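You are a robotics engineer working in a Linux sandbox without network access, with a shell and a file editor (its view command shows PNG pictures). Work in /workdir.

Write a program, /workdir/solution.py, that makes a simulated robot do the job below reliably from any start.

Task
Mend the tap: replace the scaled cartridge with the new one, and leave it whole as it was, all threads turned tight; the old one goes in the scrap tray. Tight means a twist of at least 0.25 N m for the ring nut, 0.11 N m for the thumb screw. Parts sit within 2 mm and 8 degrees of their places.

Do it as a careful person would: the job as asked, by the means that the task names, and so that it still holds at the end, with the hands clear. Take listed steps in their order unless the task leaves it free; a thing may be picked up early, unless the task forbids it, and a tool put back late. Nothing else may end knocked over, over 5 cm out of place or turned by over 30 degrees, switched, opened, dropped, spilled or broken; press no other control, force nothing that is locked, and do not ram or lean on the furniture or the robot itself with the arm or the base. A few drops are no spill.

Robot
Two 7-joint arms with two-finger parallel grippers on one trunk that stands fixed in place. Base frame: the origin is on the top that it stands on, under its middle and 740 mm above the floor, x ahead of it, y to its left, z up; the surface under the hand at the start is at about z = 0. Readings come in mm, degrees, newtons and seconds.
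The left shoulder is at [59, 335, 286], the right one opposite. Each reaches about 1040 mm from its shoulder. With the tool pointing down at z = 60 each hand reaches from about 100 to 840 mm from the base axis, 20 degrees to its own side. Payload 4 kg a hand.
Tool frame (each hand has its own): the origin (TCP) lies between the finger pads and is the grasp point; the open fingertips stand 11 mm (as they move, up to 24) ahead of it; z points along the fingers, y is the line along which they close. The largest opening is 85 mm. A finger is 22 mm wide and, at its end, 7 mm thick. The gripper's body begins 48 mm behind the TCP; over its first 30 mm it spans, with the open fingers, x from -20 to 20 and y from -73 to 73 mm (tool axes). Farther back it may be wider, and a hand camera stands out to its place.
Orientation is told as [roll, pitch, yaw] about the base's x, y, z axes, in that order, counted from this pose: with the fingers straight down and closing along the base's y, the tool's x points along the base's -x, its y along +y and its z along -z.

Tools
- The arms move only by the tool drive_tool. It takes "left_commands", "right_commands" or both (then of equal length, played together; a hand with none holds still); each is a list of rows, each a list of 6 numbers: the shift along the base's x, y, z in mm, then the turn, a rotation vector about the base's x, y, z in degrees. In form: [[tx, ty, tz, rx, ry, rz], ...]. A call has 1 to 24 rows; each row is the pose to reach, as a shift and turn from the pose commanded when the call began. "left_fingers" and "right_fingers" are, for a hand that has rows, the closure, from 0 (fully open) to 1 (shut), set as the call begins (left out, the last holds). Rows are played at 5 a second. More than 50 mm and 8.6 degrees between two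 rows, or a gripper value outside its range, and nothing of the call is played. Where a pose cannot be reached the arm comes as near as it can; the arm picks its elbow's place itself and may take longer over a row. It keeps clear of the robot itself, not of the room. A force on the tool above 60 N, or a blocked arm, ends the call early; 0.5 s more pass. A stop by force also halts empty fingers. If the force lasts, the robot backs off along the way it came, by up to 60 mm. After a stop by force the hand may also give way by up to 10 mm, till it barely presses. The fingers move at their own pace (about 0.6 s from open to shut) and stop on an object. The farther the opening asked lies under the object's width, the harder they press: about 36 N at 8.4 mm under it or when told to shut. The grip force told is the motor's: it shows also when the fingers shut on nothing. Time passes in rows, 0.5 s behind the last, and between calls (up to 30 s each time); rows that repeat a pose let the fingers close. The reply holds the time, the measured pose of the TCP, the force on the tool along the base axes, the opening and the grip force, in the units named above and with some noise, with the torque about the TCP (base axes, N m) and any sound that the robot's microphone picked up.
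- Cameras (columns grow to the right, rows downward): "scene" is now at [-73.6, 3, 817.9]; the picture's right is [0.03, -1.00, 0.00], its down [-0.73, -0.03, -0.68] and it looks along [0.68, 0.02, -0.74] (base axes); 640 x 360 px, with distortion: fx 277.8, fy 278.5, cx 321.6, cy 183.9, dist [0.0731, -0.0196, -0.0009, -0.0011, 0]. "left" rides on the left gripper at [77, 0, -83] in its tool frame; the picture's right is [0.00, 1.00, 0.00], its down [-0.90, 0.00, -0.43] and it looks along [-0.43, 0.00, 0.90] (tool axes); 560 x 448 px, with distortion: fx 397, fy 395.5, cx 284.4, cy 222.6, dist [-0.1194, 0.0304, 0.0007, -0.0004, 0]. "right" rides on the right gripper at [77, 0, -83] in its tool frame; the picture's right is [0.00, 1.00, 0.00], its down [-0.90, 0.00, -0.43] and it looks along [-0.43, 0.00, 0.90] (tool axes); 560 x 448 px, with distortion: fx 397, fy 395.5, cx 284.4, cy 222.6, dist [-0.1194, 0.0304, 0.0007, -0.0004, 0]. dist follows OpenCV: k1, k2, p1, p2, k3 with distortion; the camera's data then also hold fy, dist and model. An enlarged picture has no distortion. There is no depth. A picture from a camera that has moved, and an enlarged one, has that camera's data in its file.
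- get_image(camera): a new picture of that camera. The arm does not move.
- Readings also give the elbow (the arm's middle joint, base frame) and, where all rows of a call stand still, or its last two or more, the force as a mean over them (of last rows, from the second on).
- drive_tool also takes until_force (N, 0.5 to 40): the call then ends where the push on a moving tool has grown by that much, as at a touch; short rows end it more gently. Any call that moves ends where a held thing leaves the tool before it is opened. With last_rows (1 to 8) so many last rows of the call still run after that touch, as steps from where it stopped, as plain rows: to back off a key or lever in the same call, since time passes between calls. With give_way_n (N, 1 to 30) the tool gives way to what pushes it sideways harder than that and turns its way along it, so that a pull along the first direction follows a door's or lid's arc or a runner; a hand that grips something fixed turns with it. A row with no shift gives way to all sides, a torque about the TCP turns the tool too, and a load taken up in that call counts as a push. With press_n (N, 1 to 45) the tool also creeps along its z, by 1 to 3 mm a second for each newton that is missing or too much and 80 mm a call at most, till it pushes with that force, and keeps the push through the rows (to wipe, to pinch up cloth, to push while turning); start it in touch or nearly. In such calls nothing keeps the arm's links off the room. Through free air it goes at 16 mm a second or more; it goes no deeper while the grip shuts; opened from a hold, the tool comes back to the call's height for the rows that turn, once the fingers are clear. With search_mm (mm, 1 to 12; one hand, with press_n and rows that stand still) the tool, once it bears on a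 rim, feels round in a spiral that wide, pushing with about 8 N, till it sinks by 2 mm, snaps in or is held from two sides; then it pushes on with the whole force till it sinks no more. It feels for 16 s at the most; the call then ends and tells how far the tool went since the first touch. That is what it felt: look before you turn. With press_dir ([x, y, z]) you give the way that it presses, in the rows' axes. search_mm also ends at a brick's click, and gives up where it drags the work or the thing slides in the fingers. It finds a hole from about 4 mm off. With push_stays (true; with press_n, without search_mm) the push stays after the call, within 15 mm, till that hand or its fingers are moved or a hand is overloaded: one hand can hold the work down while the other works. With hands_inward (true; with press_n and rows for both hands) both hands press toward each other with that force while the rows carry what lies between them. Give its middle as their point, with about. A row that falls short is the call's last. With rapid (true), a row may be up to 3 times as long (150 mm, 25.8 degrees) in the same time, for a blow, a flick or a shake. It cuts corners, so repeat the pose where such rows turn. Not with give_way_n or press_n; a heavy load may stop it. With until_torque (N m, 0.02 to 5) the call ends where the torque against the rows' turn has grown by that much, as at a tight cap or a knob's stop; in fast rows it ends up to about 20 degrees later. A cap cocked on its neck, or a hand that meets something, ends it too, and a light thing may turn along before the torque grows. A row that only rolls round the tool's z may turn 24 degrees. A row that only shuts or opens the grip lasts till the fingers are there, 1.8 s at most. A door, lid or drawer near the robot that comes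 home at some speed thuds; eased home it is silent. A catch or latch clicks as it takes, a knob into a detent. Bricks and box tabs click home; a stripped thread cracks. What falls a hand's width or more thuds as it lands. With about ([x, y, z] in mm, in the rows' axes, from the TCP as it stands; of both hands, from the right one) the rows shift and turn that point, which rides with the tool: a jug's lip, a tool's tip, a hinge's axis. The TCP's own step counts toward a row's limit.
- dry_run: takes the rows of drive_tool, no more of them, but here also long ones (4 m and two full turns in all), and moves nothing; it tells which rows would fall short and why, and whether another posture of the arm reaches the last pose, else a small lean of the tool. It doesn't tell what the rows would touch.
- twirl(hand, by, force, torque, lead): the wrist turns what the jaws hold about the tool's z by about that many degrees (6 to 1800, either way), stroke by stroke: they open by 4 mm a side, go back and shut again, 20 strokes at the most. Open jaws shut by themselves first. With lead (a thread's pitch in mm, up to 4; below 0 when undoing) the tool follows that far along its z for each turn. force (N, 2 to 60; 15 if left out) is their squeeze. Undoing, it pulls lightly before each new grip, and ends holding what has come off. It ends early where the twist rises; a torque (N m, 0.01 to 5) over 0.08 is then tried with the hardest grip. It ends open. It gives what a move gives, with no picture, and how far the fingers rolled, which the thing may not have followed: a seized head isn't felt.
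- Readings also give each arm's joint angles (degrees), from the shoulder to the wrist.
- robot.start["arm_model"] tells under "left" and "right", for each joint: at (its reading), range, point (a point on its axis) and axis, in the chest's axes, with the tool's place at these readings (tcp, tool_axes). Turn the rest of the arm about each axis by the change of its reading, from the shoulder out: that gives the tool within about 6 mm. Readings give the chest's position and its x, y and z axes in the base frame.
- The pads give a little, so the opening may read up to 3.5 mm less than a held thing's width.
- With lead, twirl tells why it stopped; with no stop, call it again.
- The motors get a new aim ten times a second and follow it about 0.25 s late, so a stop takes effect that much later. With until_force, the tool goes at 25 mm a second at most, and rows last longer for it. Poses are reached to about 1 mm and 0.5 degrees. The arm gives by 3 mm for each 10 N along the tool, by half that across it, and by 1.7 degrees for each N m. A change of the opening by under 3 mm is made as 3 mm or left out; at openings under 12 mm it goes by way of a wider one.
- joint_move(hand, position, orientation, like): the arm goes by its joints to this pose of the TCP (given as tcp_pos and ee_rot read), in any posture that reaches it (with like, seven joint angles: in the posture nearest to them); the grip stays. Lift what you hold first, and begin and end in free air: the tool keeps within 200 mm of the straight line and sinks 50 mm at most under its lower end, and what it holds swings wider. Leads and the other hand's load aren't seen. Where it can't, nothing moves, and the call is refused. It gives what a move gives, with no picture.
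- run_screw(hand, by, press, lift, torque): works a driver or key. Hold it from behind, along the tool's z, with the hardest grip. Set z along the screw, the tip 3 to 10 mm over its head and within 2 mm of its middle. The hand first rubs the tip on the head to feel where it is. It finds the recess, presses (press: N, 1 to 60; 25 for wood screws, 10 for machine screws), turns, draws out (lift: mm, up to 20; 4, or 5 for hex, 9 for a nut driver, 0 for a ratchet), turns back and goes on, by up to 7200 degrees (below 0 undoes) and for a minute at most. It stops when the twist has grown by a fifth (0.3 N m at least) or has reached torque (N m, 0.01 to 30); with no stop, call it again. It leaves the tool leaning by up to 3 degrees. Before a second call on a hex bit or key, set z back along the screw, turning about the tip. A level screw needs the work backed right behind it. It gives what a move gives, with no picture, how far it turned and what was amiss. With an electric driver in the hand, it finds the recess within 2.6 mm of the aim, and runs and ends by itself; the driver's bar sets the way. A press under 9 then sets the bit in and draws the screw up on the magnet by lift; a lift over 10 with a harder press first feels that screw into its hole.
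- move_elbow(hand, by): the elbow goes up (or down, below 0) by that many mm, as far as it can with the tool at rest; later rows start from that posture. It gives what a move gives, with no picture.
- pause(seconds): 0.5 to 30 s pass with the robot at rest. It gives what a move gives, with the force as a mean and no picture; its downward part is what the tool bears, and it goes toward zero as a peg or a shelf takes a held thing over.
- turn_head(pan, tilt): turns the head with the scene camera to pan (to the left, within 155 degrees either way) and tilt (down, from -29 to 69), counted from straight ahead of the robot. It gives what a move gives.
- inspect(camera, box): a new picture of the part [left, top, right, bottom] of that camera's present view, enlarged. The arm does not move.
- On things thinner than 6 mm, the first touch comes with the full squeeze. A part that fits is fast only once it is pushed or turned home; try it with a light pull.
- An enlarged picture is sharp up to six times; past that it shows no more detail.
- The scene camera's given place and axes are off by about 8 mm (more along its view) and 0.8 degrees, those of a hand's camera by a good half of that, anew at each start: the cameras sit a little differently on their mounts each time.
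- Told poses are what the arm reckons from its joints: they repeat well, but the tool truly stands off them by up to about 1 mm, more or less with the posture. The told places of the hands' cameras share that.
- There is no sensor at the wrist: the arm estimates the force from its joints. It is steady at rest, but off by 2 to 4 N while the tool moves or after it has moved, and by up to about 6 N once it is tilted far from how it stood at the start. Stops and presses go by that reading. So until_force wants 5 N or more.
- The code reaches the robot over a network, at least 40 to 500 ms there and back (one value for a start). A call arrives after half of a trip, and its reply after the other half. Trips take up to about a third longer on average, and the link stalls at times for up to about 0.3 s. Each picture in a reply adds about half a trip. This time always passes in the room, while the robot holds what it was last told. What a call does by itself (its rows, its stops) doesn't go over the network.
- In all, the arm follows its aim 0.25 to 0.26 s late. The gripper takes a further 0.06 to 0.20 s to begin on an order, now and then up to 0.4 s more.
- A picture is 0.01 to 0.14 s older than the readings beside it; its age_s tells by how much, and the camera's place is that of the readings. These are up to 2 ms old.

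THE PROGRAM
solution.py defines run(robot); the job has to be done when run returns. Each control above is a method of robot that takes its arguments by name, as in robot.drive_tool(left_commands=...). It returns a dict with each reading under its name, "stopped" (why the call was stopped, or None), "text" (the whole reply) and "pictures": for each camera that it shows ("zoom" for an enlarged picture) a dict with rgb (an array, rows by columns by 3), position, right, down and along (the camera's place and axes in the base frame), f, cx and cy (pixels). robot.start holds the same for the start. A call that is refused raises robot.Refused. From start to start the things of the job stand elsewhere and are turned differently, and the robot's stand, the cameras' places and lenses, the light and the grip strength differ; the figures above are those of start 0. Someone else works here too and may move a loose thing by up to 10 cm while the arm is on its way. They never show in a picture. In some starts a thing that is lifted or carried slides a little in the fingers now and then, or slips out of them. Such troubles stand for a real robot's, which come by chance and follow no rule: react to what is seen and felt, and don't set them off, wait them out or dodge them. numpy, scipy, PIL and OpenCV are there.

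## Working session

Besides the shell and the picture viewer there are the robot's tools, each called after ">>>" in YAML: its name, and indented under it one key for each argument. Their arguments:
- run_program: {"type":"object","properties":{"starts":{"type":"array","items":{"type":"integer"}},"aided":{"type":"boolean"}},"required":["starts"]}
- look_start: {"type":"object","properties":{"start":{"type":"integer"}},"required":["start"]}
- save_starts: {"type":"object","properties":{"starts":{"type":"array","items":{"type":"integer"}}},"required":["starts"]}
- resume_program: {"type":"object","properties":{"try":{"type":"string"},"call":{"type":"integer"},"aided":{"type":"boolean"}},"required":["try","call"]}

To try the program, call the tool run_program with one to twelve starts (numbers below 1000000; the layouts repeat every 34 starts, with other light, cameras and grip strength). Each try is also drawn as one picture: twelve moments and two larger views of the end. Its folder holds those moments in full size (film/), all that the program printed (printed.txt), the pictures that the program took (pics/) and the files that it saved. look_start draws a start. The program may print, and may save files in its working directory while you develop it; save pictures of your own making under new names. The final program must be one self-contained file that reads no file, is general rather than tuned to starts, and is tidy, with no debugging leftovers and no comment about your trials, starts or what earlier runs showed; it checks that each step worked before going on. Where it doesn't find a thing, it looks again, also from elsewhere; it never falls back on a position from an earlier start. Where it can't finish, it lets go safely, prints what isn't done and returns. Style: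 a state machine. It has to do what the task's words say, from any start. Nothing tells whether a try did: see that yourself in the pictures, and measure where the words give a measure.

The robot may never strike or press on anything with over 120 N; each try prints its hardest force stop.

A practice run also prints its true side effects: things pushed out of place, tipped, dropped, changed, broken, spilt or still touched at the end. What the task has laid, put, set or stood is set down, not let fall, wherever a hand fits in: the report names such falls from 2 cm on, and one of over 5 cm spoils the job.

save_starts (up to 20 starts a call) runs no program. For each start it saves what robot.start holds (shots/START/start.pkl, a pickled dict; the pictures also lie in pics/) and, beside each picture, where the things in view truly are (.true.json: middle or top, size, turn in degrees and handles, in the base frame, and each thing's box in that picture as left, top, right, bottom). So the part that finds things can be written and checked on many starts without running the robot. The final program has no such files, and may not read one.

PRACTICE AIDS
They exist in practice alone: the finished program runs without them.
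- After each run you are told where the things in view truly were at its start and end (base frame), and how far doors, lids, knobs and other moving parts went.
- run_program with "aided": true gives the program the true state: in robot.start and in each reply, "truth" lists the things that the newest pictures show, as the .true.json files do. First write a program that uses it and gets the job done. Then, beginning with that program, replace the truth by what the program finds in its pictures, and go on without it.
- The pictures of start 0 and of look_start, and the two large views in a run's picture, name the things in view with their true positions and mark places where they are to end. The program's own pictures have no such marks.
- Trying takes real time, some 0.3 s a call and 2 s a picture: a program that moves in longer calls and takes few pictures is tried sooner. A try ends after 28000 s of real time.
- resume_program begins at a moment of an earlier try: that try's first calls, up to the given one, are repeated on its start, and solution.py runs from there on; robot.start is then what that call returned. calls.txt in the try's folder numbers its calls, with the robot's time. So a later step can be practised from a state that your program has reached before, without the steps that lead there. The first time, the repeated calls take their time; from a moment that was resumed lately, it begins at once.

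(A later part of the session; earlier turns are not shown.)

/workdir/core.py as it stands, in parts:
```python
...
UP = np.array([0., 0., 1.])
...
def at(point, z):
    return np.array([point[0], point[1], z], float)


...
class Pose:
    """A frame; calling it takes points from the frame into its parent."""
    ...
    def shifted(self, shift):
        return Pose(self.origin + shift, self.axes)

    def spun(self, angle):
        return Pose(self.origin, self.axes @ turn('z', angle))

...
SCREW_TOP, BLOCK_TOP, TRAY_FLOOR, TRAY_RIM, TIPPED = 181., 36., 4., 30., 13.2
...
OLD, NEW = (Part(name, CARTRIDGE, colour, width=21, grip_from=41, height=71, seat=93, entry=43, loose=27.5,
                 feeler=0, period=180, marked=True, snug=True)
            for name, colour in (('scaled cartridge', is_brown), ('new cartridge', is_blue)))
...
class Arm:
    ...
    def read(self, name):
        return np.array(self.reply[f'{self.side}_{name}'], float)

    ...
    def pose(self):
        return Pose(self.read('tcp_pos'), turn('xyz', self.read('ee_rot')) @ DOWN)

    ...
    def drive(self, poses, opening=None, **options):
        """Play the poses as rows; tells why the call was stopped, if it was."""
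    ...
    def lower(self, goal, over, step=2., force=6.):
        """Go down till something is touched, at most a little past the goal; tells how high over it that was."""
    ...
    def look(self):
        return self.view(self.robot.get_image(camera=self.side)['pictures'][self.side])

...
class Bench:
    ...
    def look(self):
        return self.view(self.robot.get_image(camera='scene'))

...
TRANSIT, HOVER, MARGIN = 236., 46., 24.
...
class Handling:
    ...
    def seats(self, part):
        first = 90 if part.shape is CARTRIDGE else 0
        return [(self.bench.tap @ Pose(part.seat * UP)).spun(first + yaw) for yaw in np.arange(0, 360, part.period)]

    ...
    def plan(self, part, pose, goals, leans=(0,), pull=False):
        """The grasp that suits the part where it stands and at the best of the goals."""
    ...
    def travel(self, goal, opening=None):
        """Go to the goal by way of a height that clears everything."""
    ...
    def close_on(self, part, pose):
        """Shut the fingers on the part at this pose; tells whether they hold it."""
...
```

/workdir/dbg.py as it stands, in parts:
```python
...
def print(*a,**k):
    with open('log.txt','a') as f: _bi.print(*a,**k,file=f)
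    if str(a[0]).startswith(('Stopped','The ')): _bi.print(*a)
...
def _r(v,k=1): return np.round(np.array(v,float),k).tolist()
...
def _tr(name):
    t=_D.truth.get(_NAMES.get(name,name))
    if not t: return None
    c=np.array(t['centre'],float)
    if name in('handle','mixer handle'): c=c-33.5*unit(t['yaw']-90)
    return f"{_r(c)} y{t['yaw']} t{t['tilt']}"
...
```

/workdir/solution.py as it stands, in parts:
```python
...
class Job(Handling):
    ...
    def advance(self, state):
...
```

```bash
cd /workdir; cat src/g_job.py dbg.py
```

```text
# ---------------------------------------------------------------- the job

STROKE, TRIES, SEATED = 138., 6, 1.2
PLAN = [('survey',), ('calibrate',),
        ('unscrew', SCREW_THREAD), ('take_off', HANDLE), ('park', HANDLE),
        ('take_off', DOME), ('park', DOME),
        ('unscrew', NUT_THREAD), ('take_off', NUT), ('park', NUT),
        ('take_off', OLD), ('scrap', OLD),
        ('fetch', NEW), ('put_on', NEW), ('push_home', NEW),
        ('fetch', NUT), ('put_on', NUT), ('tighten', NUT_THREAD),
        ('fetch', DOME), ('put_on', DOME), ('push_home', DOME),
        ('fetch', HANDLE), ('put_on', HANDLE), ('tighten', SCREW_THREAD),
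        ('check',), ('done',)]


def label(state):
    return ' the '.join([state[0].replace('_', ' '), *(thing.name for thing in state[1:])])


class Job(Handling):
    """The state machine. A state is a method's name with its thing.

    A state that has worked returns nothing, and the plan goes on; else it returns the state to go to first.
    """

    def __init__(self, robot):
        super().__init__(robot)
        self.step = 0  # the place in the plan
        self.high = {NUT: NUT.loose}  # how far over its seat a part lies on the tap
        self.scene = self.stem = None

    def run(self):
        state, visits = PLAN[0], Counter()
        try:
            while state != ('done',):
                visits[state] += 1
                if visits[state] > TRIES:
                    raise Stuck(f'{TRIES} attempts to {label(state)} failed')
                state = self.advance(state)
            print('The tap is mended.')
        except (Stuck, self.robot.Refused) as reason:
            print(f'Stopped: {reason}. Not done:', '; '.join(map(label, PLAN[self.step:-1])))
        self.withdraw()

    def advance(self, state):
        try:
            detour = getattr(self, state[0])(*state[1:])
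        except Dropped:
            detour = ('recover', self.part)
        if not detour and state == PLAN[self.step]:
            self.step += 1
        return detour or PLAN[self.step]

    def refit(self, part, height):
        """Go back in the plan, to put the part on anew."""
        self.step, self.high[part] = PLAN.index(('put_on', part)), height
        return ('take_off', part) if height > -2 else ('fetch', part)

    def survey(self):
        """Find the tap, choose the arm that faces its front and move the other one aside."""
        bench = self.bench
        self.scene = bench.view(self.robot.start)
        for pan in (0, 35, -35, None):
            if bench.find_tap(self.scene):
                break
            if pan is None:
                raise Stuck('the tap is nowhere to be seen')
            self.robot.turn_head(pan=pan, tilt=55)
            self.scene = bench.look()
        sides = ('left', 'right') if bench.tap([150, 0, 0])[1] > 0 else ('right', 'left')
        self.arm, idle = (Arm(self.robot, side) for side in sides)
        for arm in (idle, self.arm):
            if arm.aim.z < 330:
                arm.go(Pose(at(arm.aim.origin, 330), arm.aim.axes))
        aside = idle.sign * max(330, idle.sign * bench.tap.origin[1] + 300)
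        idle.go(Pose([300, aside, 420], idle.aim.axes))

    def calibrate(self):
        """Measure the tap and the mount of the hand's camera from several sides, and map the bench."""
        arm, bench = self.arm, self.bench
        tap, sights, views = bench.tap, [], []
        easy, square = arm.easy_yaw(tap.origin), self.work_yaw()
        arm.go(tool(self.over_tap(330), square), opening=85)
        for yaw, aside, z in ((square, 0, 275), (square, 70, 245), (square, -70, 245),
                              (easy + 100, 0, 240), (easy, 0, 240), (easy - 100, 0, 240)):
            arm.raise_elbow()
            arm.go(tool(tap(z * UP) + aside * unit(yaw + 90), yaw))
            view, screens = arm.look(), [arm.screen()]
            half, turns = (8, (0,)) if sights else (45, range(-10, 11, 2))
            seen, _ = search(view, TAP, [tap.spun(angle) for angle in turns], half, 2 if half > 8 else 1, screens)
            seen, share = refine(view, TAP_MARKS, seen, [3, 3, 3, 1, 1, 2], screens)
            if share > .4:
                tap = Pose(at(seen.origin, 0), turn('z', seen.yaw))
                close = arm.zoom(seen(BLOCK_TOP * UP), 95)
                closer, _ = refine(close, TAP_MARKS, seen, [1, 1, 1, .3, .3, .5], screens)
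                sights += [(view, pair_up(view, TAP_MARKS, seen, .8, screens)),
                           (close, pair_up(close, TAP_MARKS, closer, .8, screens))]
                views.append(view)
        if len(views) < 4:
            return ('calibrate',)
        _, tap = adjust(sights, tap)
        bench.correct(self.scene, tap)
        bench.survey(self.scene)
        level = self.feel(HANDLE)
        if abs(level) > 4:
            return ('calibrate',)
        pads = [refine(view, PADS, search(view, PADS, [view.hand], 3, .25)[0], [1, 1, 1, 0, 0, 0])[0] for view in views]
        riders = [(view, pair_up(view, PADS, seen, .8)) for view, seen in zip(views, pads)]
        arm.mount, bench.tap = adjust(sights, tap.shifted(level * UP), riders)
        views[0].balance(bench.cells[bench.clearing > 15])
        arm.gains = views[0].gains
        for view in views:
            view.gains = arm.gains
            bench.survey(view)
        bench.find_tray(self.scene)
        sightings = [locate(view, NEW, bench.tap, 312, bench.screens()) for view in views]
        guess, merit = max(sightings, key=lambda sighting: sighting[1])
        if merit > .15:
            bench.parts[NEW] = guess

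    def strokes(self, thread, turns):
        """Turn the thread by hand, clockwise for turns below 0; the fingers stay shut after the last stroke."""
        arm, centre, way = self.arm, self.over_tap(thread.grip_height), np.sign(turns)
        first = arm.easy_yaw(centre) - way * STROKE / 2
        arm.grip(thread.width + 12)
        for _ in range(int(np.ceil(abs(turns) * 360 / STROKE))):
            arm.roll(at(centre, arm.aim.z), wrap(first - attitude(arm.aim)[0]), thread.width + 12)
            if abs(arm.aim.z - centre[2]) > 2:
                arm.lower(tool(centre, first), 0, 4, 10)
            arm.roll(centre, way * STROKE, 0, sink=way < 0)
            if not arm.grips(thread.width):
                raise Stuck(f'the {thread.name} is not between the fingers')

    def unscrew(self, thread):
        """Turn the thread till a light pull lifts it, and leave it resting there."""
        arm, centre = self.arm, self.over_tap(thread.grip_height)
        self.travel(tool(centre + 30 * UP, self.work_yaw()), thread.width + 12)
        for turns in (thread.turns + .15, .7, .7, 1.5):
            self.strokes(thread, turns)
            rest = arm.aim
            arm.move(rest.shifted(6 * UP), 1.5, until_force=9)
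            free = arm.pose.z > rest.z + 4 and arm.grips(thread.width) and abs(arm.read('wrist_force')[2]) < 6
            arm.lower(rest, 1, 1, 5)
            if free:
                arm.grip(thread.width + MARGIN)
                return
        raise Stuck(f'the {thread.name} does not come free')

    def take_off(self, part):
        """Grip the part on the tap and draw it off."""
        if self.part is part:
            return
        arm, bench = self.arm, self.bench
        seat = self.seats(part)[0]
        pose, goals = seat.shifted(self.high.get(part, 0) * UP), [seat]
        if part is OLD and bench.tray:
            goals = [bench.tray.shifted(TRAY_FLOOR * UP).spun(yaw) for yaw in range(0, 360, 15)]
        grasp = self.plan(part, seat, goals, range(-15, 41, 5) if part.snug else (0,), pull=part.snug)
        hand, seated = pose @ grasp, seat @ grasp
        self.travel(hand.shifted(HOVER * UP), part.width + MARGIN)
        if arm.lower(hand, 0, 5, 10) > 2 or not self.close_on(part, pose):
            return ('take_off', part)
        while arm.pose.z < seated.z + part.loose + 10:
            before = arm.pose.z
            stop = arm.move(Pose(at(hand.origin, before + 12), hand.axes), 1.5, until_force=40 if part.snug else 12)
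            if arm.pose.z < before + 1.5 or stop and not part.snug:
                arm.go(Pose(at(hand.origin, arm.pose.z), hand.axes))
                self.let_go()
                return {HANDLE: ('unscrew', SCREW_THREAD), NUT: ('unscrew', NUT_THREAD)}.get(part, ('take_off', part))
        arm.go(seated.shifted((part.entry + 6) * UP), 8)

    def parking(self, part):
        """A pose on the bare bench near the tap that leaves room for the fingers."""
        bench, front = self.bench, self.bench.tap([100, 0, 0])
        spots = level_grid(bench.tap.origin, 420, 15).reshape(-1, 3)
        reach, room = apart(spots, self.arm.shoulder), bench.room(spots + 5 * UP) - part.width / 2
        awkward = apart(spots, front) / 40 + np.clip(60 - room, 0, None) / 4 + np.clip(340 - reach, 0, None) / 20
        usable = (reach > 270) & (reach < 640) & (room > 32)
        options = [(Pose(spots[index], turn('z', bench.tap.yaw + yaw)), awkward[index])
                   for index in np.flatnonzero(usable)[np.argsort(awkward[usable])[:40]] for yaw in range(0, 360, 30)]
        if not options:
            raise Stuck('there is no free place on the bench')
        carried = self.arm.pose @ self.held

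        def cost(pose):
            room = bench.room(pose(part.shape.edges[::4, :3])).min()
            return self.cost(self.hand_for(pose), part) + max(0, 35 - room) / 2 + abs(wrap(pose.yaw - carried.yaw)) / 60
        return min(options, key=lambda option: cost(option[0]) + option[1])[0]

    def park(self, part):
        """Stand the part on the bench."""
        arm, bench = self.arm, self.bench
        place = self.parking(part)
        self.carry(place)
        if not bench.still_bare(arm.look(), place.origin, part.width / 2 + 25, self.blinds()):
            return ('park', part)
        hand = self.approach(place, 16)
        if arm.lower(hand, 12) > 7:
            bench.block(place.origin, part.width / 2)
            return ('park', part)
        self.let_go()
        bench.parts[part] = place
        arm.go(hand.shifted(HOVER * UP))
        bench.parts[part] = self.sight(part, place) or self.find(part)

    def scrap(self, part):
        """Set the old cartridge down in the tray."""
        arm, bench = self.arm, self.bench

        def best_place():
            places = [bench.tray @ Pose([x, y, TRAY_FLOOR], turn('z', yaw))
                      for x in (-20, 0, 20) for y in (-10, 0, 10) for yaw in range(0, 360, 10)]
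            return min(places, key=lambda place: arm.effort(self.hand_for(place)) + apart(place.origin, bench.tray.origin) / 10)

        if bench.find_tray(bench.look()) or bench.tray:
            self.carry(best_place())
        if not bench.find_tray(arm.look(), self.blinds()):
            self.find_tray()
        place = best_place()
        if apart(self.hand_for(place).origin, arm.aim.origin) > 25:
            self.carry(place)
        hand = self.approach(place, TRAY_RIM + 8)
        if arm.lower(hand, 12) > 10:
            return ('scrap', part)
        self.let_go()
        arm.go(hand.shifted(70 * UP - 30 * hand.axes[:, 2]))
        if not bench.in_tray(arm.zoom(place(part.middle), 60), part):
            bench.parts[part] = place
            return ('fetch', part)

    def fetch(self, part):
        """Pick the part up from the bench."""
        if self.part is part:
            return
        arm = self.arm
        pose = self.find(part)
        grasp = self.plan(part, pose, self.seats(part), (0,) if part is HANDLE else range(-30, 31, 5))
        self.travel(levelled(pose, grasp, part.pivot).shifted(HOVER * UP), part.width + MARGIN)
        pose = self.sight(part, pose)
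        if not pose:
            return ('fetch', part)
        hand = levelled(pose, grasp, part.pivot)
        arm.go(hand.shifted((part.height - part.grip_from + 6) * UP))
        if arm.lower(hand, 0, 4, 7) > 2:
            return ('fetch', part)
        last = self.sight(part, pose, 4)
        if not last or apart(last.origin, pose.origin) > 3 or not self.close_on(part, last):
            return ('fetch', part)
        arm.go(hand.shifted(HOVER * UP), 10)

    def put_on(self, part):
        """Lower the part onto its seat; where it bears on a rim, feel for the way in."""
        arm = self.arm
        seats = [self.stem] if part is HANDLE else self.seats(part)
        seat = min(seats, key=lambda seat: self.cost(self.hand_for(seat), part))
        self.carry(seat)
        hand = self.approach(seat, part.entry)
        arm.snapped = False
        if arm.lower(hand.shifted(part.loose * UP), 5) > 2.5:
            arm.press(8, search_mm=3)
        if not -3 < arm.pose.z - hand.z < part.loose + 2.5:
            arm.go(Pose(at(arm.aim.origin, hand.z + part.entry), hand.axes), 5)
            return ('put_on', part)
        for force in (22, 30, 36) if part is NEW else ():
            if arm.pose.z > hand.z + 1.5:
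                arm.press(force, 8)
        self.high[part] = arm.pose.z - hand.z
        self.let_go()

    def push_home(self, part):
        """Press the part down, no harder than it takes; the dome cover snaps in."""
        for force in (22, 34, 45, 45):
            self.high[part] = self.feel(part, max(self.high[part], 0) + 6, force)
            if self.high[part] < SEATED and (self.arm.snapped or part is not DOME):
                break
        if not -2 < self.high[part] < SEATED:
            return self.refit(part, self.high[part])
        if part is DOME:
            self.find_stem()

    def find_stem(self):
        """The handle's seat follows the stem, which has a little play."""
        arm, seat = self.arm, self.seats(HANDLE)[0]
        foot = seat.shifted((NEW.seat - HANDLE.seat) * UP)
        self.travel(tool(self.over_tap(215), self.work_yaw()), 60)
        view = arm.zoom(foot(NEW.height * UP), 20)
        pose, _ = search(view, STEM, [foot.spun(yaw) for yaw in range(-8, 9, 2)], 2, .25)
        pose, share = refine(view, STEM, pose, [1, 1, 0, 0, 0, 3], reaches=(.8, .5))
        self.stem = Pose(at(pose.origin, seat.z), pose.axes) if share > .5 else seat

    def tighten(self, thread):
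        arm, part = self.arm, thread.part
        loose = self.feel(part, 8)
        if not -2 < loose < thread.turns * thread.pitch + 3:
            return self.refit(part, loose)
        self.strokes(thread, -np.clip(loose / thread.pitch, 0, thread.turns) - 1)
        arm.roll(self.over_tap(thread.grip_height), STROKE * .8, thread.width + 12)
        reply = arm.call('twirl', by=120, force=36, lead=0, torque=thread.tight)
        tight = 'rose to the torque' in (reply['stopped'] or '')
        arm.grip(thread.width + 12)
        if abs(self.feel(part, 4)) > SEATED or not tight:
            return ('tighten', thread)

    def check(self):
        seat = self.seats(HANDLE)[0]
        self.travel(tool(self.over_tap(TRANSIT + 30), self.work_yaw()), 85)
        if not self.sight(HANDLE, seat, 3, turned=True):
            raise Stuck('the handle is not seen on the tap')

    def recover(self, part):
        """Find a part that has left the fingers: on the tap, or else on the bench."""
        last = self.arm.pose @ self.held
        self.let_go()
        if apart(last.origin, self.bench.tap.origin) < 15:
            self.high[part] = self.feel(part, part.entry)
            if self.high[part] > -2:
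                return ('take_off', part)
        self.bench.parts[part] = Pose(at(last.origin, self.bench.tap.z), turn('z', last.yaw))
        return ('fetch', part)

    def withdraw(self):
        """Set down what is still held and raise the hand clear of the tap."""
        arm = self.arm
        try:
            if self.part:
                self.park(self.part)
            if arm:
                arm.go(Pose(at(arm.aim.origin, max(arm.aim.z, 280)), arm.aim.axes))
        except (Stuck, Dropped, self.robot.Refused) as reason:
            print(f'The hand could not withdraw: {reason}')


def run(robot):
    Job(robot).run()
# ---- development logging
import pickle as _pk, time as _tm
import builtins as _bi
def print(*a,**k):
    with open('log.txt','a') as f: _bi.print(*a,**k,file=f)
    if str(a[0]).startswith(('Stopped','The ')): _bi.print(*a)
class _D: detours=[]; calls=0; n=0; state=''; job=None; truth={}
def _r(v,k=1): return np.round(np.array(v,float),k).tolist()
def _p(p): return f'{_r(p.origin)} y{p.yaw:.1f} t{p.tilt:.1f}' if p else None
_NAMES={'handle':'mixer handle'}
def _tr(name):
    t=_D.truth.get(_NAMES.get(name,name))
    if not t: return None
    c=np.array(t['centre'],float)
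    if name in('handle','mixer handle'): c=c-33.5*unit(t['yaw']-90)
    return f"{_r(c)} y{t['yaw']} t{t['tilt']}"
class _Spy:
    def __init__(s,robot): s._r=robot
    def __getattr__(s,k):
        a=getattr(s._r,k)
        if k in('start','Refused') or not callable(a): return a
        def f(**kw):
            o=a(**kw); j=_D.job; arm=j.arm; _D.calls+=1
            if 'truth' in o: _D.truth={t['name']:t for t in o['truth']}
            if o.get('pictures'):
                _D.truth={t['name']:t for t in o.get('truth',[])}; _D.n+=1
                if arm and DUMP:
                    pic=list(o['pictures'].values())[0]; pp=lambda p:p and (p.origin,p.axes)
                    _pk.dump(dict(pic=pic,cam=kw.get('camera'),kind=k,truth=_D.truth,hand=pp(arm.pose),width=arm.opening,mount=arm.mount.copy(),gains=arm.gains,tap=pp(j.bench.tap),state=_D.state,held=pp(j.held),part=j.part and j.part.name,parts={p.name:pp(q) for p,q in j.bench.parts.items() if p}),open(f'd{_D.n:03d}.pkl','wb'))
            t=o.get('text',''); st=o.get('stopped') or ''
            if arm and k!='move_elbow' and f'{arm.side}_tcp_pos' in o and (st or 'heard' in t or 'out of reach' in t or 'press_n' in kw or VERBOSE):
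                g=lambda n:o[f'{arm.side}_{n}']
                print(f"      [{o['clock']:.0f}] {k[:5]} {kw.get('press_n','')} p{g('tcp_pos')} r{g('ee_rot')} F{g('wrist_force')} w{g('grip_width')}",st.replace('the force on the tool ','')[:60],('heard'+t.split('heard')[1][:14]) if 'heard' in t else '','OUT OF REACH' if 'out of reach' in t else '')
            return o
        return f
def _wrap(cls,name,after):
    old=getattr(cls,name)
    def new(s,*a,**k):
        o=old(s,*a,**k); after(s,o,*a,**k); return o
    setattr(cls,name,new)
_adv=Job.advance
def _advance(s,state):
    _D.state=label(state); a=s.arm
    if a and DUMP: open(f'st{_D.calls:03d}.pkl','wb').write(_freeze(s,state))
    print(f"== {_D.state} c{_D.calls}", f"t{a.reply['clock']:.0f} j{_r(a.read('joint angles'),0)}" if a else '')
    step=s.step; o=_adv(s,state)
    if s.step!=step+1: _D.detours.append(f'{_D.state}>{o[0]}')
    return o
Job.advance=_advance
_last={}
_ref=refine
def refine(*a,**k):
    o=_ref(*a,**k); _last.setdefault('s',[]).append(round(float(o[1]),2)); return o
_pm=pin_marks
def pin_marks(*a):
    o=_pm(*a); print('    marks',round(float(o),2)); return o
_lo=locate
def locate(view,part,guess,half,screens):
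    o=_lo(view,part,guess,half,screens)
    if half>30: print('    locate',part.name,_p(o[0]),round(o[1],2))
    return o
def _sh(): return _last.pop('s',None)
_wrap(Handling,'sight',lambda s,o,part,*a,**k:print('    sight',_p(o),_sh(),'true',_tr(part.name)))
_wrap(Handling,'measure',lambda s,o:print('    held',_r(s.held.origin,2),_r(Rotation.from_matrix(s.held.axes).as_euler('zyx',degrees=True)),'=>',_p(s.arm.pose@s.held),_sh(),'true',_tr(s.part.name)))
_wrap(Handling,'close_on',lambda s,o,*a:print('    close',o,s.arm.opening,s.arm.read('grasp_force'),_r(attitude(s.arm.pose)),o and (_r(s.held.origin,2),_r(Rotation.from_matrix(s.held.axes).as_euler('zyx',degrees=True)))))
_wrap(Handling,'feel',lambda s,o,*a:print('    feel',a[0].name,a[1:],round(o,2)))
_wrap(Job,'calibrate',lambda s,o:print('    cal',_p(s.bench.tap),_r(s.arm.mount,2),_sh(),'gains',_r(s.arm.gains,2),'tray',_p(s.bench.tray),'new',_p(s.bench.parts.get(NEW))))
_wrap(Job,'find_stem',lambda s,o:print('    stem',_p(s.stem),_sh(),'true',_tr('new cartridge')))
_wrap(Bench,'find_tray',lambda s,o,*a:print('    tray',o,_p(s.tray),'true',_D.truth.get('scrap',{}).get('top')))
_wrap(Bench,'still_bare',lambda s,o,*a:o or print('    NOT BARE',_r(a[1])))
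_wrap(Bench,'in_tray',lambda s,o,*a:print('    in tray',o,_tr('scaled cartridge')))
_wrap(Arm,'untangle',lambda s,o:print('    UNTANGLE',_r(s.read('joint angles'),0)))
_wrap(Arm,'roll',lambda s,o,*a,**k:_D.state=='tighten the thumb screw' and _D.truth.get('mixer handle') and print('     h',_D.truth['mixer handle']['yaw'],_D.truth['mixer handle']['tilt'],end=''))
import io as _io, zlib as _zl, base64 as _b64
def _named(): return {k:v for k,v in globals().items() if isinstance(v,(Part,Thread,Shape)) or k in('Pose','View','Arm','Bench')}
def _freeze(job,state):
    ids={id(v):k for k,v in _named().items()}; ids[id(job.robot)]='robot'
    class K(_pk.Pickler):
        def persistent_id(s,o): return ids.get(id(o))
        def reducer_override(s,o):
            if type(o) in(Pose,View,Arm,Bench):
                d=dict(o.__dict__)
                if type(o) is View: d.update(slopes={},rgb=None,picture={k:v for k,v in o.picture.items() if k!='rgb'})
                if type(o) is Arm: d['reply']=None
                if type(o) is Bench: d['cells']=d['clearing']=None
                return (object.__new__,(type(o),),d)
            return NotImplemented
    f=_io.BytesIO(); K(f).dump((dict(job.__dict__),state,_D.calls,_D.n)); return _zl.compress(f.getvalue())
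def _thaw(job,data):
    names=dict(_named(),robot=job.robot)
    class K(_pk.Unpickler):
        def persistent_load(s,k): return names[k]
    d,state,_D.calls,_D.n=K(_io.BytesIO(_zl.decompress(data))).load(); job.__dict__.update(d)
    b=job.bench; b.cells=Bench(None).cells; b.remap(b.bare); job.arm.reply=job.robot.start
    return state
VERBOSE=False; DUMP=True; RESUME=None; EXPERIMENT=None
def run(robot):
    _D.job=j=Job(_Spy(robot))
    if RESUME:
        first=[_thaw(j,_b64.b64decode(RESUME))]; adv=Job.advance
        if f'{j.arm.side}_tcp_pos' not in j.arm.reply: j.arm.reply=j.robot.pause(seconds=.5)
        Job.advance=lambda s,state:adv(s,first.pop() if first else state)
    EXPERIMENT(j) if EXPERIMENT else j.run()
    _bi.print('detours:',_D.detours)
    if 'truth' in robot.start:
        j.robot.pause(seconds=1); j.arm.look(); t=dict(_D.truth); j.bench.look(); _D.truth={**t,**_D.truth}
        print('END',{k:_tr(k) for k,v in _D.truth.items() if 'centre' in v and 'yaw' in v and 'tilt' in v and 'leaf' not in k})
```

```bash
cd /workdir; cat lg.sh; ls runs | tail -15; ./lg.sh 025_start1 "take off the scaled" | cut -c1-220 | head -80
```

```text
#!/bin/bash
# lg.sh RUN [from] [to]
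sed -e 's/stopped in row \([0-9]*\) ([a-z]* hand): /#\1 /' -e 's/changed by as much as was as[ked]*/touch/' -e 's/ drive / /' -e 's/, /,/g' -e 's/  */ /g' $(ls runs/$1/log.txt runs/$1/printed.txt 2>/dev/null | head -1) | awk -v a="${2:-}" -v b="${3:-}" 'BEGIN{on=(a=="")} {if(a!="" && $0 ~ a) on=1; if(on && b!="" && $0 ~ b) exit; if(on) print}' | cut -c1-190
024_start2
024_start26
024_start5
025_start1
025_start15
025_start20
025_start21
025_start27
025_start29
025_start33
025_start4
025_start6
025_start7
025_start8
025_start9
== take off the scaled cartridge c139 t327 j[25.0,34.0,-7.0,110.0,6.0,36.0,-6.0]
 close True 20.8 44.9 [-140.1,35.1] ([-30.17,0.0,60.32],[-39.9,35.1,180.0])
== take off the scaled cartridge c151 t347 j[24.0,34.0,-11.0,99.0,6.0,13.0,4.0]
 close False 45.2 0.0 [-140.0,35.0] False
== take off the scaled cartridge c157 t357 j[24.0,35.0,-11.0,100.0,6.0,11.0,4.0]
 close False 45.2 0.1 [-140.0,35.0] False
== take off the scaled cartridge c163 t367 j[24.0,35.0,-11.0,100.0,6.0,11.0,4.0]
 close False 45.2 0.0 [-140.0,35.0] False
== take off the scaled cartridge c169 t377 j[24.0,35.0,-11.0,100.0,6.0,11.0,4.0]
 close False 45.2 0.0 [-139.9,35.0] False
== take off the scaled cartridge c175 t386 j[24.0,35.0,-11.0,100.0,6.0,11.0,4.0]
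 close False 44.8 0.1 [-139.8,35.0] False
Stopped: 6 attempts to take off the scaled cartridge failed. Not done: take off the scaled cartridge; scrap the scaled cartridge; fetch the new cartridge; put on the new cartridge; push home
END {'new cartridge': '[422.0,106.0,36.0] y-97.0 t0','mixer handle': '[525.0,-135.5,13.0] y0.0 t0','ring nut': '[421.0,-120.0,10.0] y165.0 t0','dome cover': '[645.0,-164.0,15.0] y0.0 t0','th
```

```bash
cd /workdir; ./lg.sh 025_start8 "take off the handle" | cut -c1-220 | head -90
```

```text
== take off the handle c56 t151 j[19.0,61.0,-53.0,42.0,44.0,90.0,51.0]
 close True 38.1 33.5 [-90.2,0.0] ([-0.19,0.0,25.6],[-179.9,0.0,180.0])
== park the handle c64 t166 j[32.0,53.0,-6.0,42.0,5.0,85.0,54.0]
 held [-0.61,-0.0,26.05] [179.4,0.8,-179.9] => [660.8,-150.9,209.9] y-120.5 t1.0 [0.57,0.56] true [660.8,-150.0,220.0] y-30.0 t4
 [178] p[661.3,-150.2,27.9] r[-0.2,0.8,-119.4] F[-0.4,0.8,1.9] w38.1 #11 touch 
 sight [661.4,-149.4,0.4] y-120.1 t0.0 [0.59] true [661.2,-148.7,13.0] y-29.0 t0
== take off the dome cover c74 t182 j[15.0,55.0,-2.0,63.0,2.0,61.0,43.0]
 close True 50.3 33.9 [-150.2,24.8] ([-5.75,0.0,27.31],[-119.9,24.8,180.0])
 [195] p[594.7,26.6,156.1] r[0.0,25.2,-150.3] F[-1.0,0.8,0.0] w50.3 heard: pop 
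== park the dome cover c82 t200 j[37.0,34.0,4.0,85.0,-1.0,36.0,-4.0]
 held [-5.82,0.09,27.21] [-119.9,24.8,180.0] => [510.4,-195.4,209.0] y-89.8 t0.7 [0.78,0.78] true [510.0,-195.0,224.0] y0.0 t0
 [214] p[505.8,-198.5,27.7] r[0.0,24.7,-150.3] F[-1.0,1.1,0.9] w50.3 #10 touch 
 sight [510.7,-195.6,0.4] y-90.1 t0.0 [0.85] true [511.0,-194.0,15.0] y0.0 t0
== unscrew the ring nut c92 t217 j[-0.0,33.0,-15.0,126.0,-21.0,-2.0,40.0]
== take off the ring nut c118 t304 j[18.0,62.0,-49.0,47.0,42.0,84.0,51.0]
 close True 44.0 33.7 [-149.9,0.1] ([0.05,0.0,25.4],[-120.2,0.0,180.0])
== park the ring nut c126 t322 j[31.0,53.0,-8.0,42.0,6.0,85.0,-6.0]
 held [-0.33,0.03,25.37] [-120.2,-0.2,180.0] => [404.9,-150.7,210.9] y-90.2 t0.0 [0.86,0.86] true [405.0,-150.0,220.0] y166.0 t0
 [335] p[406.0,-150.3,26.0] r[0.1,-0.2,-150.0] F[-0.7,1.1,0.1] w44.0 #12 touch 
 sight [405.9,-150.7,0.4] y-90.1 t0.0 [0.77] true [405.0,-150.0,10.0] y166.0 t0
== take off the scaled cartridge c136 t339 j[22.0,32.0,-8.0,115.0,8.0,33.0,-5.0]
 close True 20.7 33.9 [-140.2,35.2] ([-29.75,-0.0,60.13],[-39.9,35.1,180.0])
== take off the scaled cartridge c144 t356 j[23.0,35.0,-12.0,99.0,7.0,12.0,3.0]
 close True 20.7 33.3 [-140.3,34.8] ([-29.78,0.0,60.41],[-39.9,34.8,180.0])
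== take off the scaled cartridge c152 t370 j[23.0,35.0,-12.0,99.0,7.0,12.0,3.0]
 close True 20.7 34.0 [-140.2,35.2] ([-30.25,0.0,60.39],[-39.9,35.1,180.0])
== take off the scaled cartridge c160 t384 j[23.0,35.0,-12.0,100.0,7.0,11.0,3.0]
 close True 20.7 33.6 [-140.1,35.0] ([-30.09,-0.0,60.46],[-39.9,34.9,-180.0])
== take off the scaled cartridge c168 t398 j[22.0,35.0,-13.0,99.0,7.0,12.0,3.0]
 close True 20.7 34.0 [-140.3,35.3] ([-29.28,0.0,59.87],[-40.2,35.2,180.0])
== take off the scaled cartridge c176 t413 j[24.0,35.0,-11.0,99.0,7.0,12.0,2.0]
 close True 20.7 33.5 [-139.9,35.3] ([-30.31,0.0,60.12],[-40.2,35.2,180.0])
Stopped: 6 attempts to take off the scaled cartridge failed. Not done: take off the scaled cartridge; scrap the scaled cartridge; fetch the new cartridge; put on the new cartridge; push home
END {'new cartridge': '[492.0,-90.0,36.0] y-67.0 t0','mixer handle': '[661.2,-148.7,13.0] y-29.0 t0','ring nut': '[405.0,-150.0,10.0] y166.0 t0','dome cover': '[511.0,-194.0,15.0] y0.0 t0','
```

```bash
cd /workdir; ls runs/025_start1 | head -20; sed -n 135,165p runs/025_start1/calls.txt | cut -c1-400
```

```text
calls.txt
d001.pkl
d002.pkl
d003.pkl
d004.pkl
d005.pkl
d006.pkl
d007.pkl
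d008.pkl
d009.pkl
d010.pkl
d011.pkl
d012.pkl
d013.pkl
d014.pkl
d015.pkl
d016.pkl
d017.pkl
d018.pkl
d019.pkl
135 320.6 s drive_tool
136 323.4 s drive_tool
137 325.4 s drive_tool
138 326.6 s drive_tool
139 326.8 s inspect
140 329.0 s drive_tool
141 331.0 s drive_tool
142 332.1 s drive_tool
143 334.9 s drive_tool
144 336.7 s drive_tool
145 339.4 s drive_tool
146 340.6 s drive_tool
147 341.8 s drive_tool
148 343.0 s drive_tool
149 344.2 s drive_tool
150 345.2 s drive_tool
151 346.9 s drive_tool
152 348.4 s drive_tool
153 349.4 s drive_tool
154 350.5 s drive_tool
155 353.3 s drive_tool
156 355.1 s drive_tool
157 356.9 s drive_tool
158 358.5 s drive_tool
159 359.5 s drive_tool
160 360.5 s drive_tool
161 363.3 s drive_tool
162 365.2 s drive_tool
163 366.8 s drive_tool
164 368.3 s drive_tool
165 369.3 s drive_tool
```

```bash
cd /workdir; sed -n 136,162p runs/025_start8/calls.txt | cut -c1-330; tail -1 runs/025_start8/log.txt; tail -1 runs/025_start1/log.txt
```

```text
136 339.3 s inspect
137 341.6 s drive_tool
138 343.9 s drive_tool
139 345.1 s drive_tool
140 348.0 s drive_tool
141 349.9 s drive_tool
142 352.7 s drive_tool
143 353.8 s drive_tool
144 355.6 s drive_tool
145 357.1 s drive_tool
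146 358.3 s drive_tool
147 359.4 s drive_tool
148 362.3 s drive_tool
149 364.2 s drive_tool
150 367.0 s drive_tool
151 368.1 s drive_tool
152 369.8 s drive_tool
153 371.4 s drive_tool
154 372.5 s drive_tool
155 373.7 s drive_tool
156 376.6 s drive_tool
157 378.6 s drive_tool
158 381.3 s drive_tool
159 382.5 s drive_tool
160 384.2 s drive_tool
161 385.8 s drive_tool
162 386.9 s drive_tool
END {'new cartridge': '[492.0, -90.0, 36.0] y-67.0 t0', 'mixer handle': '[661.2, -148.7, 13.0] y-29.0 t0', 'ring nut': '[405.0, -150.0, 10.0] y166.0 t0', 'dome cover': '[511.0, -194.0, 15.0] y0.0 t0', 'thumb screw': '[412.0, -217.0, 10.0] y81.0 t90', 'scaled cartridge': '[599.0, 30.0, 132.0] y1.0 t1', 'cartridge holder': '[385.0, 0.0, 9.0] y0.0 t0', 'scrap tray': '[890.0, 0.0, 15.0] y0.0 t0'}
END {'new cartridge': '[422.0, 106.0, 36.0] y-97.0 t0', 'mixer handle': '[525.0, -135.5, 13.0] y0.0 t0', 'ring nut': '[421.0, -120.0, 10.0] y165.0 t0', 'dome cover': '[645.0, -164.0, 15.0] y0.0 t0', 'thumb screw': '[525.0, -135.0, 20.0] y80.0 t0', 'scaled cartridge': '[600.0, 30.0, 137.0] y0.0 t1', 'cartridge holder': '[385.0, 0.0, 9.0] y0.0 t0', 'scrap tray': '[890.0, 0.0, 15.0] y0.0 t0'}
```

View /workdir/runs/025_start1/film.png

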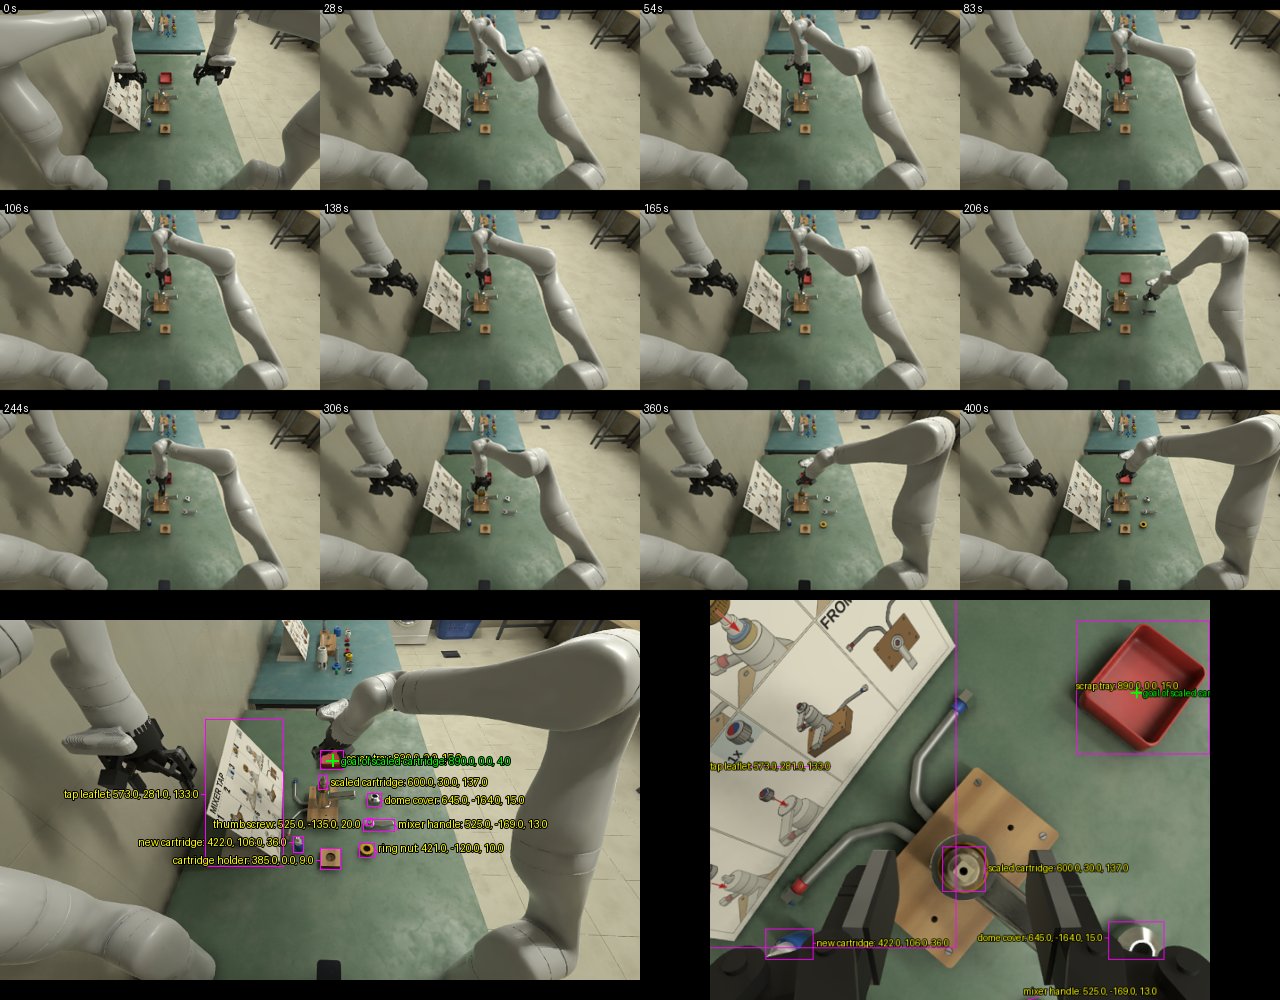

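```bash
cd /workdir; cat mkres.py build.sh; cat > exp.py <<'EOF'
VERBOSE=True
def EXPERIMENT(j):
    j.advance(None)
EOF
python3 mkres.py 025_start8 136; ./build.sh dbg.py res.py exp.py; wc -c solution.py
```

```text
import sys,base64
d=open(f'runs/{sys.argv[1]}/st{int(sys.argv[2]):03d}.pkl','rb').read()
open('res.py','w').write(f"RESUME={base64.b64encode(d)!r}\n")
#!/bin/bash
# build.sh [extra files...] : concatenates src into solution.py
cd /workdir
python3 - "$@" <<'PY'
import sys,glob
parts=[open(f).read().rstrip('\n') for f in sorted(glob.glob('src/[a-z]_*.py'))]
open('core.py','w').write('\n\n\n'.join(parts)+'\n')
extra=[open(f).read().rstrip('\n') for f in sys.argv[1:] if f!='-n']
if '-n' not in sys.argv: open('solution.py','w').write('\n\n\n'.join(parts+extra)+'\n')
PY
76923 solution.py
```

>>> resume_program:
  try: "025_start8"
  call: 136
  aided: true

```text
start 8: the program ran to its end; ended at 358 s after 11 calls; force stops 0; side effects: none; picture: runs/026_start8/film.png
truly, at the start (base frame, mm): new cartridge middle [492.0, -90.0, 36.0], turned -67.0 degrees; mixer handle middle [600.0, -3.0, 162.0], turned 0.0 degrees; dome cover middle [600.0, 30.0, 131.0], turned 0.0 degrees; thumb screw middle [600.0, 30.0, 169.0], turned 0.0 degrees; scrap top [890.0, 0.0, 4.0], turned 0.0 degrees; cartridge holder middle [385.0, 0.0, 9.0], turned 0.0 degrees; tap leaflet middle [565.0, 298.0, 133.0], turned 12.0 degrees
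truly, at the end (base frame, mm): new cartridge middle [492.0, -90.0, 36.0], turned -67.0 degrees; mixer handle middle [645.0, -178.0, 13.0], turned -29.0 degrees; ring nut middle [405.0, -150.0, 10.0], turned 166.0 degrees; dome cover middle [511.0, -194.0, 15.0], turned 0.0 degrees; thumb screw middle [412.0, -217.0, 10.0], turned 81.0 degrees; scaled cartridge middle [599.0, 30.0, 129.0], turned 0.0 degrees; scrap top [890.0, 0.0, 4.0], turned 0.0 degrees; cartridge holder middle [385.0, 0.0, 9.0], turned 0.0 degrees; tap leaflet middle [565.0, 298.0, 133.0], turned 12.0 degrees; scrap tray middle [890.0, 0.0, 15.0], turned 0.0 degrees
detours: ['take off the scaled cartridge>take_off']
```

```bash
cd /workdir; ./lg.sh 026_start8; head -3 runs/026_start8/calls.txt
```

```text
== take off the scaled cartridge c136 t339 j[22.0,32.0,-8.0,115.0,8.0,33.0,-5.0]
 [342] p[406.0,-150.5,236.3] r[0.0,-0.1,-150.0] F[-0.3,-1.0,0.1] w68.3 
 [344] p[593.1,23.3,234.9] r[0.0,35.1,-140.1] F[-0.2,0.3,0.8] w45.2 
 [345] p[592.3,22.9,205.6] r[0.0,35.1,-140.1] F[0.0,1.1,0.9] w45.2 
 [348] p[592.6,23.1,160.1] r[0.0,35.1,-140.1] F[0.1,-0.5,2.6] w45.2 
 [350] p[592.7,22.9,160.6] r[0.0,35.2,-140.0] F[1.4,1.1,2.5] w20.7 
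 close True 20.7 34.1 [-140.0,35.2] ([-30.0,0.0,60.44],[-40.0,35.1,180.0])
 [353] p[592.0,22.1,161.2] r[-0.1,34.5,-140.1] F[5.3,4.2,-12.6] w20.7 
 [354] p[591.9,22.0,161.2] r[0.0,34.8,-140.1] F[-0.8,-2.1,1.0] w20.7 
 [356] p[591.9,22.1,161.2] r[0.0,34.9,-140.1] F[0.2,-0.3,0.2] w45.2 
 [358] pause p[591.9,22.1,161.2] r[0.0,34.9,-140.1] F[0.1,-0.1,0.2] w45.2 
END {'new cartridge': '[492.0,-90.0,36.0] y-67.0 t0','mixer handle': '[661.2,-148.7,13.0] y-29.0 t0','ring nut': '[405.0,-150.0,10.0] y166.0 t0','dome cover': '[511.0,-194.0,15.0] y0.0 t0','
1 4.4 s drive_tool
2 7.7 s drive_tool
3 9.1 s drive_tool
```

```bash
cd /workdir; cat > exp.py <<'EOF'
VERBOSE=True
def EXPERIMENT(j):
    arm,part=j.arm,OLD
    seat=j.seats(part)[0]
    goals = [j.bench.tray.shifted(TRAY_FLOOR * UP).spun(yaw) for yaw in range(0, 360, 15)]
    grasp = j.plan(part, seat, goals, range(-15, 41, 5), pull=True)
    hand=seat@grasp
    j.travel(hand.shifted(HOVER * UP), part.width + MARGIN)
    arm.lower(hand, 0, 5, 10); j.close_on(part, seat)
    def show(): print(arm.reply['text'][:900]); print('  true',_tr('scaled cartridge'),_r(arm.read('joint angles'),1))
    z0=arm.pose.z
    for dz in (4,8,12,16,20,24):
        arm.drive([Pose(at(hand.origin,z0+dz),hand.axes)]*4); show()
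        if arm.pose.z>z0+5: break
    arm.look(); show()
EOF
./build.sh dbg.py res.py exp.py
```

```text
(no output)
```

>>> resume_program:
  try: "025_start8"
  call: 136
  aided: true

```text
start 8: the program ran to its end; ended at 359 s after 13 calls; force stops 0; side effects: mt worn is still touched; picture: runs/027_start8/film.png
truly, at the start (base frame, mm): new cartridge middle [492.0, -90.0, 36.0], turned -67.0 degrees; mixer handle middle [600.0, -3.0, 162.0], turned 0.0 degrees; dome cover middle [600.0, 30.0, 131.0], turned 0.0 degrees; thumb screw middle [600.0, 30.0, 169.0], turned 0.0 degrees; scrap top [890.0, 0.0, 4.0], turned 0.0 degrees; cartridge holder middle [385.0, 0.0, 9.0], turned 0.0 degrees; tap leaflet middle [565.0, 298.0, 133.0], turned 12.0 degrees
truly, at the end (base frame, mm): new cartridge middle [492.0, -90.0, 36.0], turned -67.0 degrees; mixer handle middle [645.0, -178.0, 13.0], turned -29.0 degrees; ring nut middle [405.0, -150.0, 10.0], turned 166.0 degrees; dome cover middle [511.0, -194.0, 15.0], turned 0.0 degrees; thumb screw middle [412.0, -217.0, 10.0], turned 81.0 degrees; scaled cartridge middle [599.0, 30.0, 135.0], turned 0.0 degrees; scrap top [890.0, 0.0, 4.0], turned 0.0 degrees; cartridge holder middle [385.0, 0.0, 9.0], turned 0.0 degrees; tap leaflet middle [565.0, 298.0, 133.0], turned 12.0 degrees; scrap tray middle [890.0, 0.0, 15.0], turned 0.0 degrees
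detours: []
```

```bash
cd /workdir; cat runs/027_start8/log.txt | cut -c1-700 | tail -50
```

```text
clock: 356.4
left_tcp_pos: [300.0, 329.8, 419.7]
left_ee_rot: [0.0, 0.0, 0.0]
left_wrist_force: [0.3, -2.4, -1.6]
left_mean force: [0.39, -2.37, -1.63]
left_torque: [0.29, -0.03, 0.0]
left_grip_width: 85.2
left_grasp_force: 0.1
left_joint angles: [20.3, -11.0, 15.6, 95.2, 2.9, 95.4, 175.3]
left_elbow: [-10.9, 362.1, 698.9]
right_tcp_pos: [591.7, 22.4, 166.7]
right_ee_rot: [0.0, 34.5, -140.1]
right_wrist_force: [3.4, 1.9, -14.9]
right_mean force: [3.49, 1.83, -14.77]
right_torque: [-0.05, 0.19, -0.28]
right_grip_width: 20.7
right_grasp_force: 33.5
right_joint angles: [23.2, 34.5, -11.7, 98.8, 6.6, 13.0, 3.0]
right_elbow: [280.1, -242.1, 633.0]
right joints allow a turn about the tool's z of: [240.0, -230.0]
chest position: [0.2, 0.1, 285.7]
chest axes: [[1.0, 0.0, -0.0003], [0.0, 1.0, 0.0], [0.0003, 0.0, 1.0]]
head pan, tilt: [-8.1, 35.4]
  true [599.0, 30.0, 135.0] y0.0 t1 [23.2, 34.5, -11.7, 98.8, 6.6, 13.0, 3.0]
clock: 356.4
left_tcp_pos: [300.0, 329.8, 419.7]
left_ee_rot: [0.0, 0.0, 0.0]
left_wrist_force: [0.3, -2.4, -1.6]
left_mean force: [0.39, -2.37, -1.63]
left_torque: [0.29, -0.03, 0.0]
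left_grip_width: 85.2
left_grasp_force: 0.1
left_joint angles: [20.3, -11.0, 15.6, 95.2, 2.9, 95.4, 175.3]
left_elbow: [-10.9, 362.1, 698.9]
right_tcp_pos: [591.7, 22.4, 166.7]
right_ee_rot: [0.0, 34.5, -140.1]
right_wrist_force: [3.4, 1.9, -14.9]
right_mean force: [3.49, 1.83, -14.77]
right_torque: [-0.05, 0.19, -0.28]
right_grip_width: 20.7
right_grasp_force: 33.5
right_joint angles: [23.2, 34.5, -11.7, 98.8, 6.6, 13.0, 3.0]
right_elbow: [280.1, -242.1, 633.0]
right joints allow a turn about the tool's z of: [240.0, -230.0]
chest position: [0.2, 0.1, 285.7]
chest axes: [[1.0, 0.0, -0.0003], [0.0, 1.0, 0.0], [0.0003, 0.0, 1.0]]
head pan, tilt: [-8.1, 35.4]
  true [599.0, 30.0, 135.0] y0.0 t1 [23.2, 34.5, -11.7, 98.8, 6.6, 13.0, 3.0]
      [358] pause  p[591.7, 22.4, 166.8] r[0.0, 34.5, -140.1] F[3.4, 1.6, -14.6] w20.7   
END {'new cartridge': '[492.0, -90.0, 36.0] y-67.0 t0', 'mixer handle': '[661.2, -148.7, 13.0] y-29.0 t0', 'ring nut': '[405.0, -150.0, 10.0] y166.0 t0', 'thumb screw': '[412.0, -217.0, 10.0] y81.0 t90', 'scaled cartridge': '[599.0, 30.0, 135.0] y0.0 t1', 'cartridge holder': '[385.0, 0.0, 9.0] y0.0 t0', 'scrap tray': '[890.0, 0.0, 15.0] y0.0 t0', 'dome cover': '[511.0, -194.0, 15.0] y0.0 t0'}
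```

```bash
cd /workdir; grep -E "^ +\[|true|stopped|close" runs/027_start8/log.txt | cut -c1-200
```

```text
      [342] drive  p[405.8, -150.1, 235.8] r[0.0, -0.2, -150.0] F[0.7, -0.1, 0.6] w68.3   
      [344] drive  p[592.7, 22.5, 236.1] r[-0.3, 35.1, -139.9] F[0.5, 0.3, 0.3] w45.2   
      [345] drive  p[592.5, 22.5, 205.6] r[-0.3, 35.0, -139.9] F[-1.2, 1.3, 0.8] w45.2   
      [348] drive  p[592.7, 23.0, 159.9] r[0.0, 34.8, -140.1] F[0.1, -0.1, 2.9] w45.2   
      [350] drive  p[592.9, 22.9, 160.0] r[0.0, 34.8, -140.1] F[0.0, -0.4, 3.1] w20.7   
    close True 20.7 34.6 [-140.1, 34.8] ([-29.58, 0.0, 60.43], [-40.0, 34.8, 180.0])
      [352] drive  p[592.9, 22.9, 160.0] r[0.0, 34.7, -140.1] F[2.2, 1.0, -4.0] w20.7   
  true [600.0, 30.0, 129.0] y0.0 t0 [23.4, 35.2, -11.4, 99.2, 6.7, 11.8, 3.0]
      [353] drive  p[592.2, 22.6, 160.8] r[0.0, 34.8, -140.1] F[2.9, 1.4, -11.0] w20.7   
  true [599.0, 30.0, 129.0] y0.0 t0 [23.4, 35.1, -11.4, 99.4, 6.7, 11.7, 3.0]
      [355] drive  p[591.8, 22.4, 162.4] r[0.1, 34.6, -140.1] F[4.5, 1.7, -14.5] w20.7   
  true [599.0, 30.0, 131.0] y0.0 t1 [23.5, 34.9, -11.4, 99.2, 6.7, 12.2, 2.9]
      [356] drive  p[591.7, 22.4, 166.7] r[0.0, 34.5, -140.1] F[3.4, 1.9, -14.9] w20.7   
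  true [599.0, 30.0, 135.0] y0.0 t1 [23.2, 34.5, -11.7, 98.8, 6.6, 13.0, 3.0]
  true [599.0, 30.0, 135.0] y0.0 t1 [23.2, 34.5, -11.7, 98.8, 6.6, 13.0, 3.0]
      [358] pause  p[591.7, 22.4, 166.8] r[0.0, 34.5, -140.1] F[3.4, 1.6, -14.6] w20.7   
```

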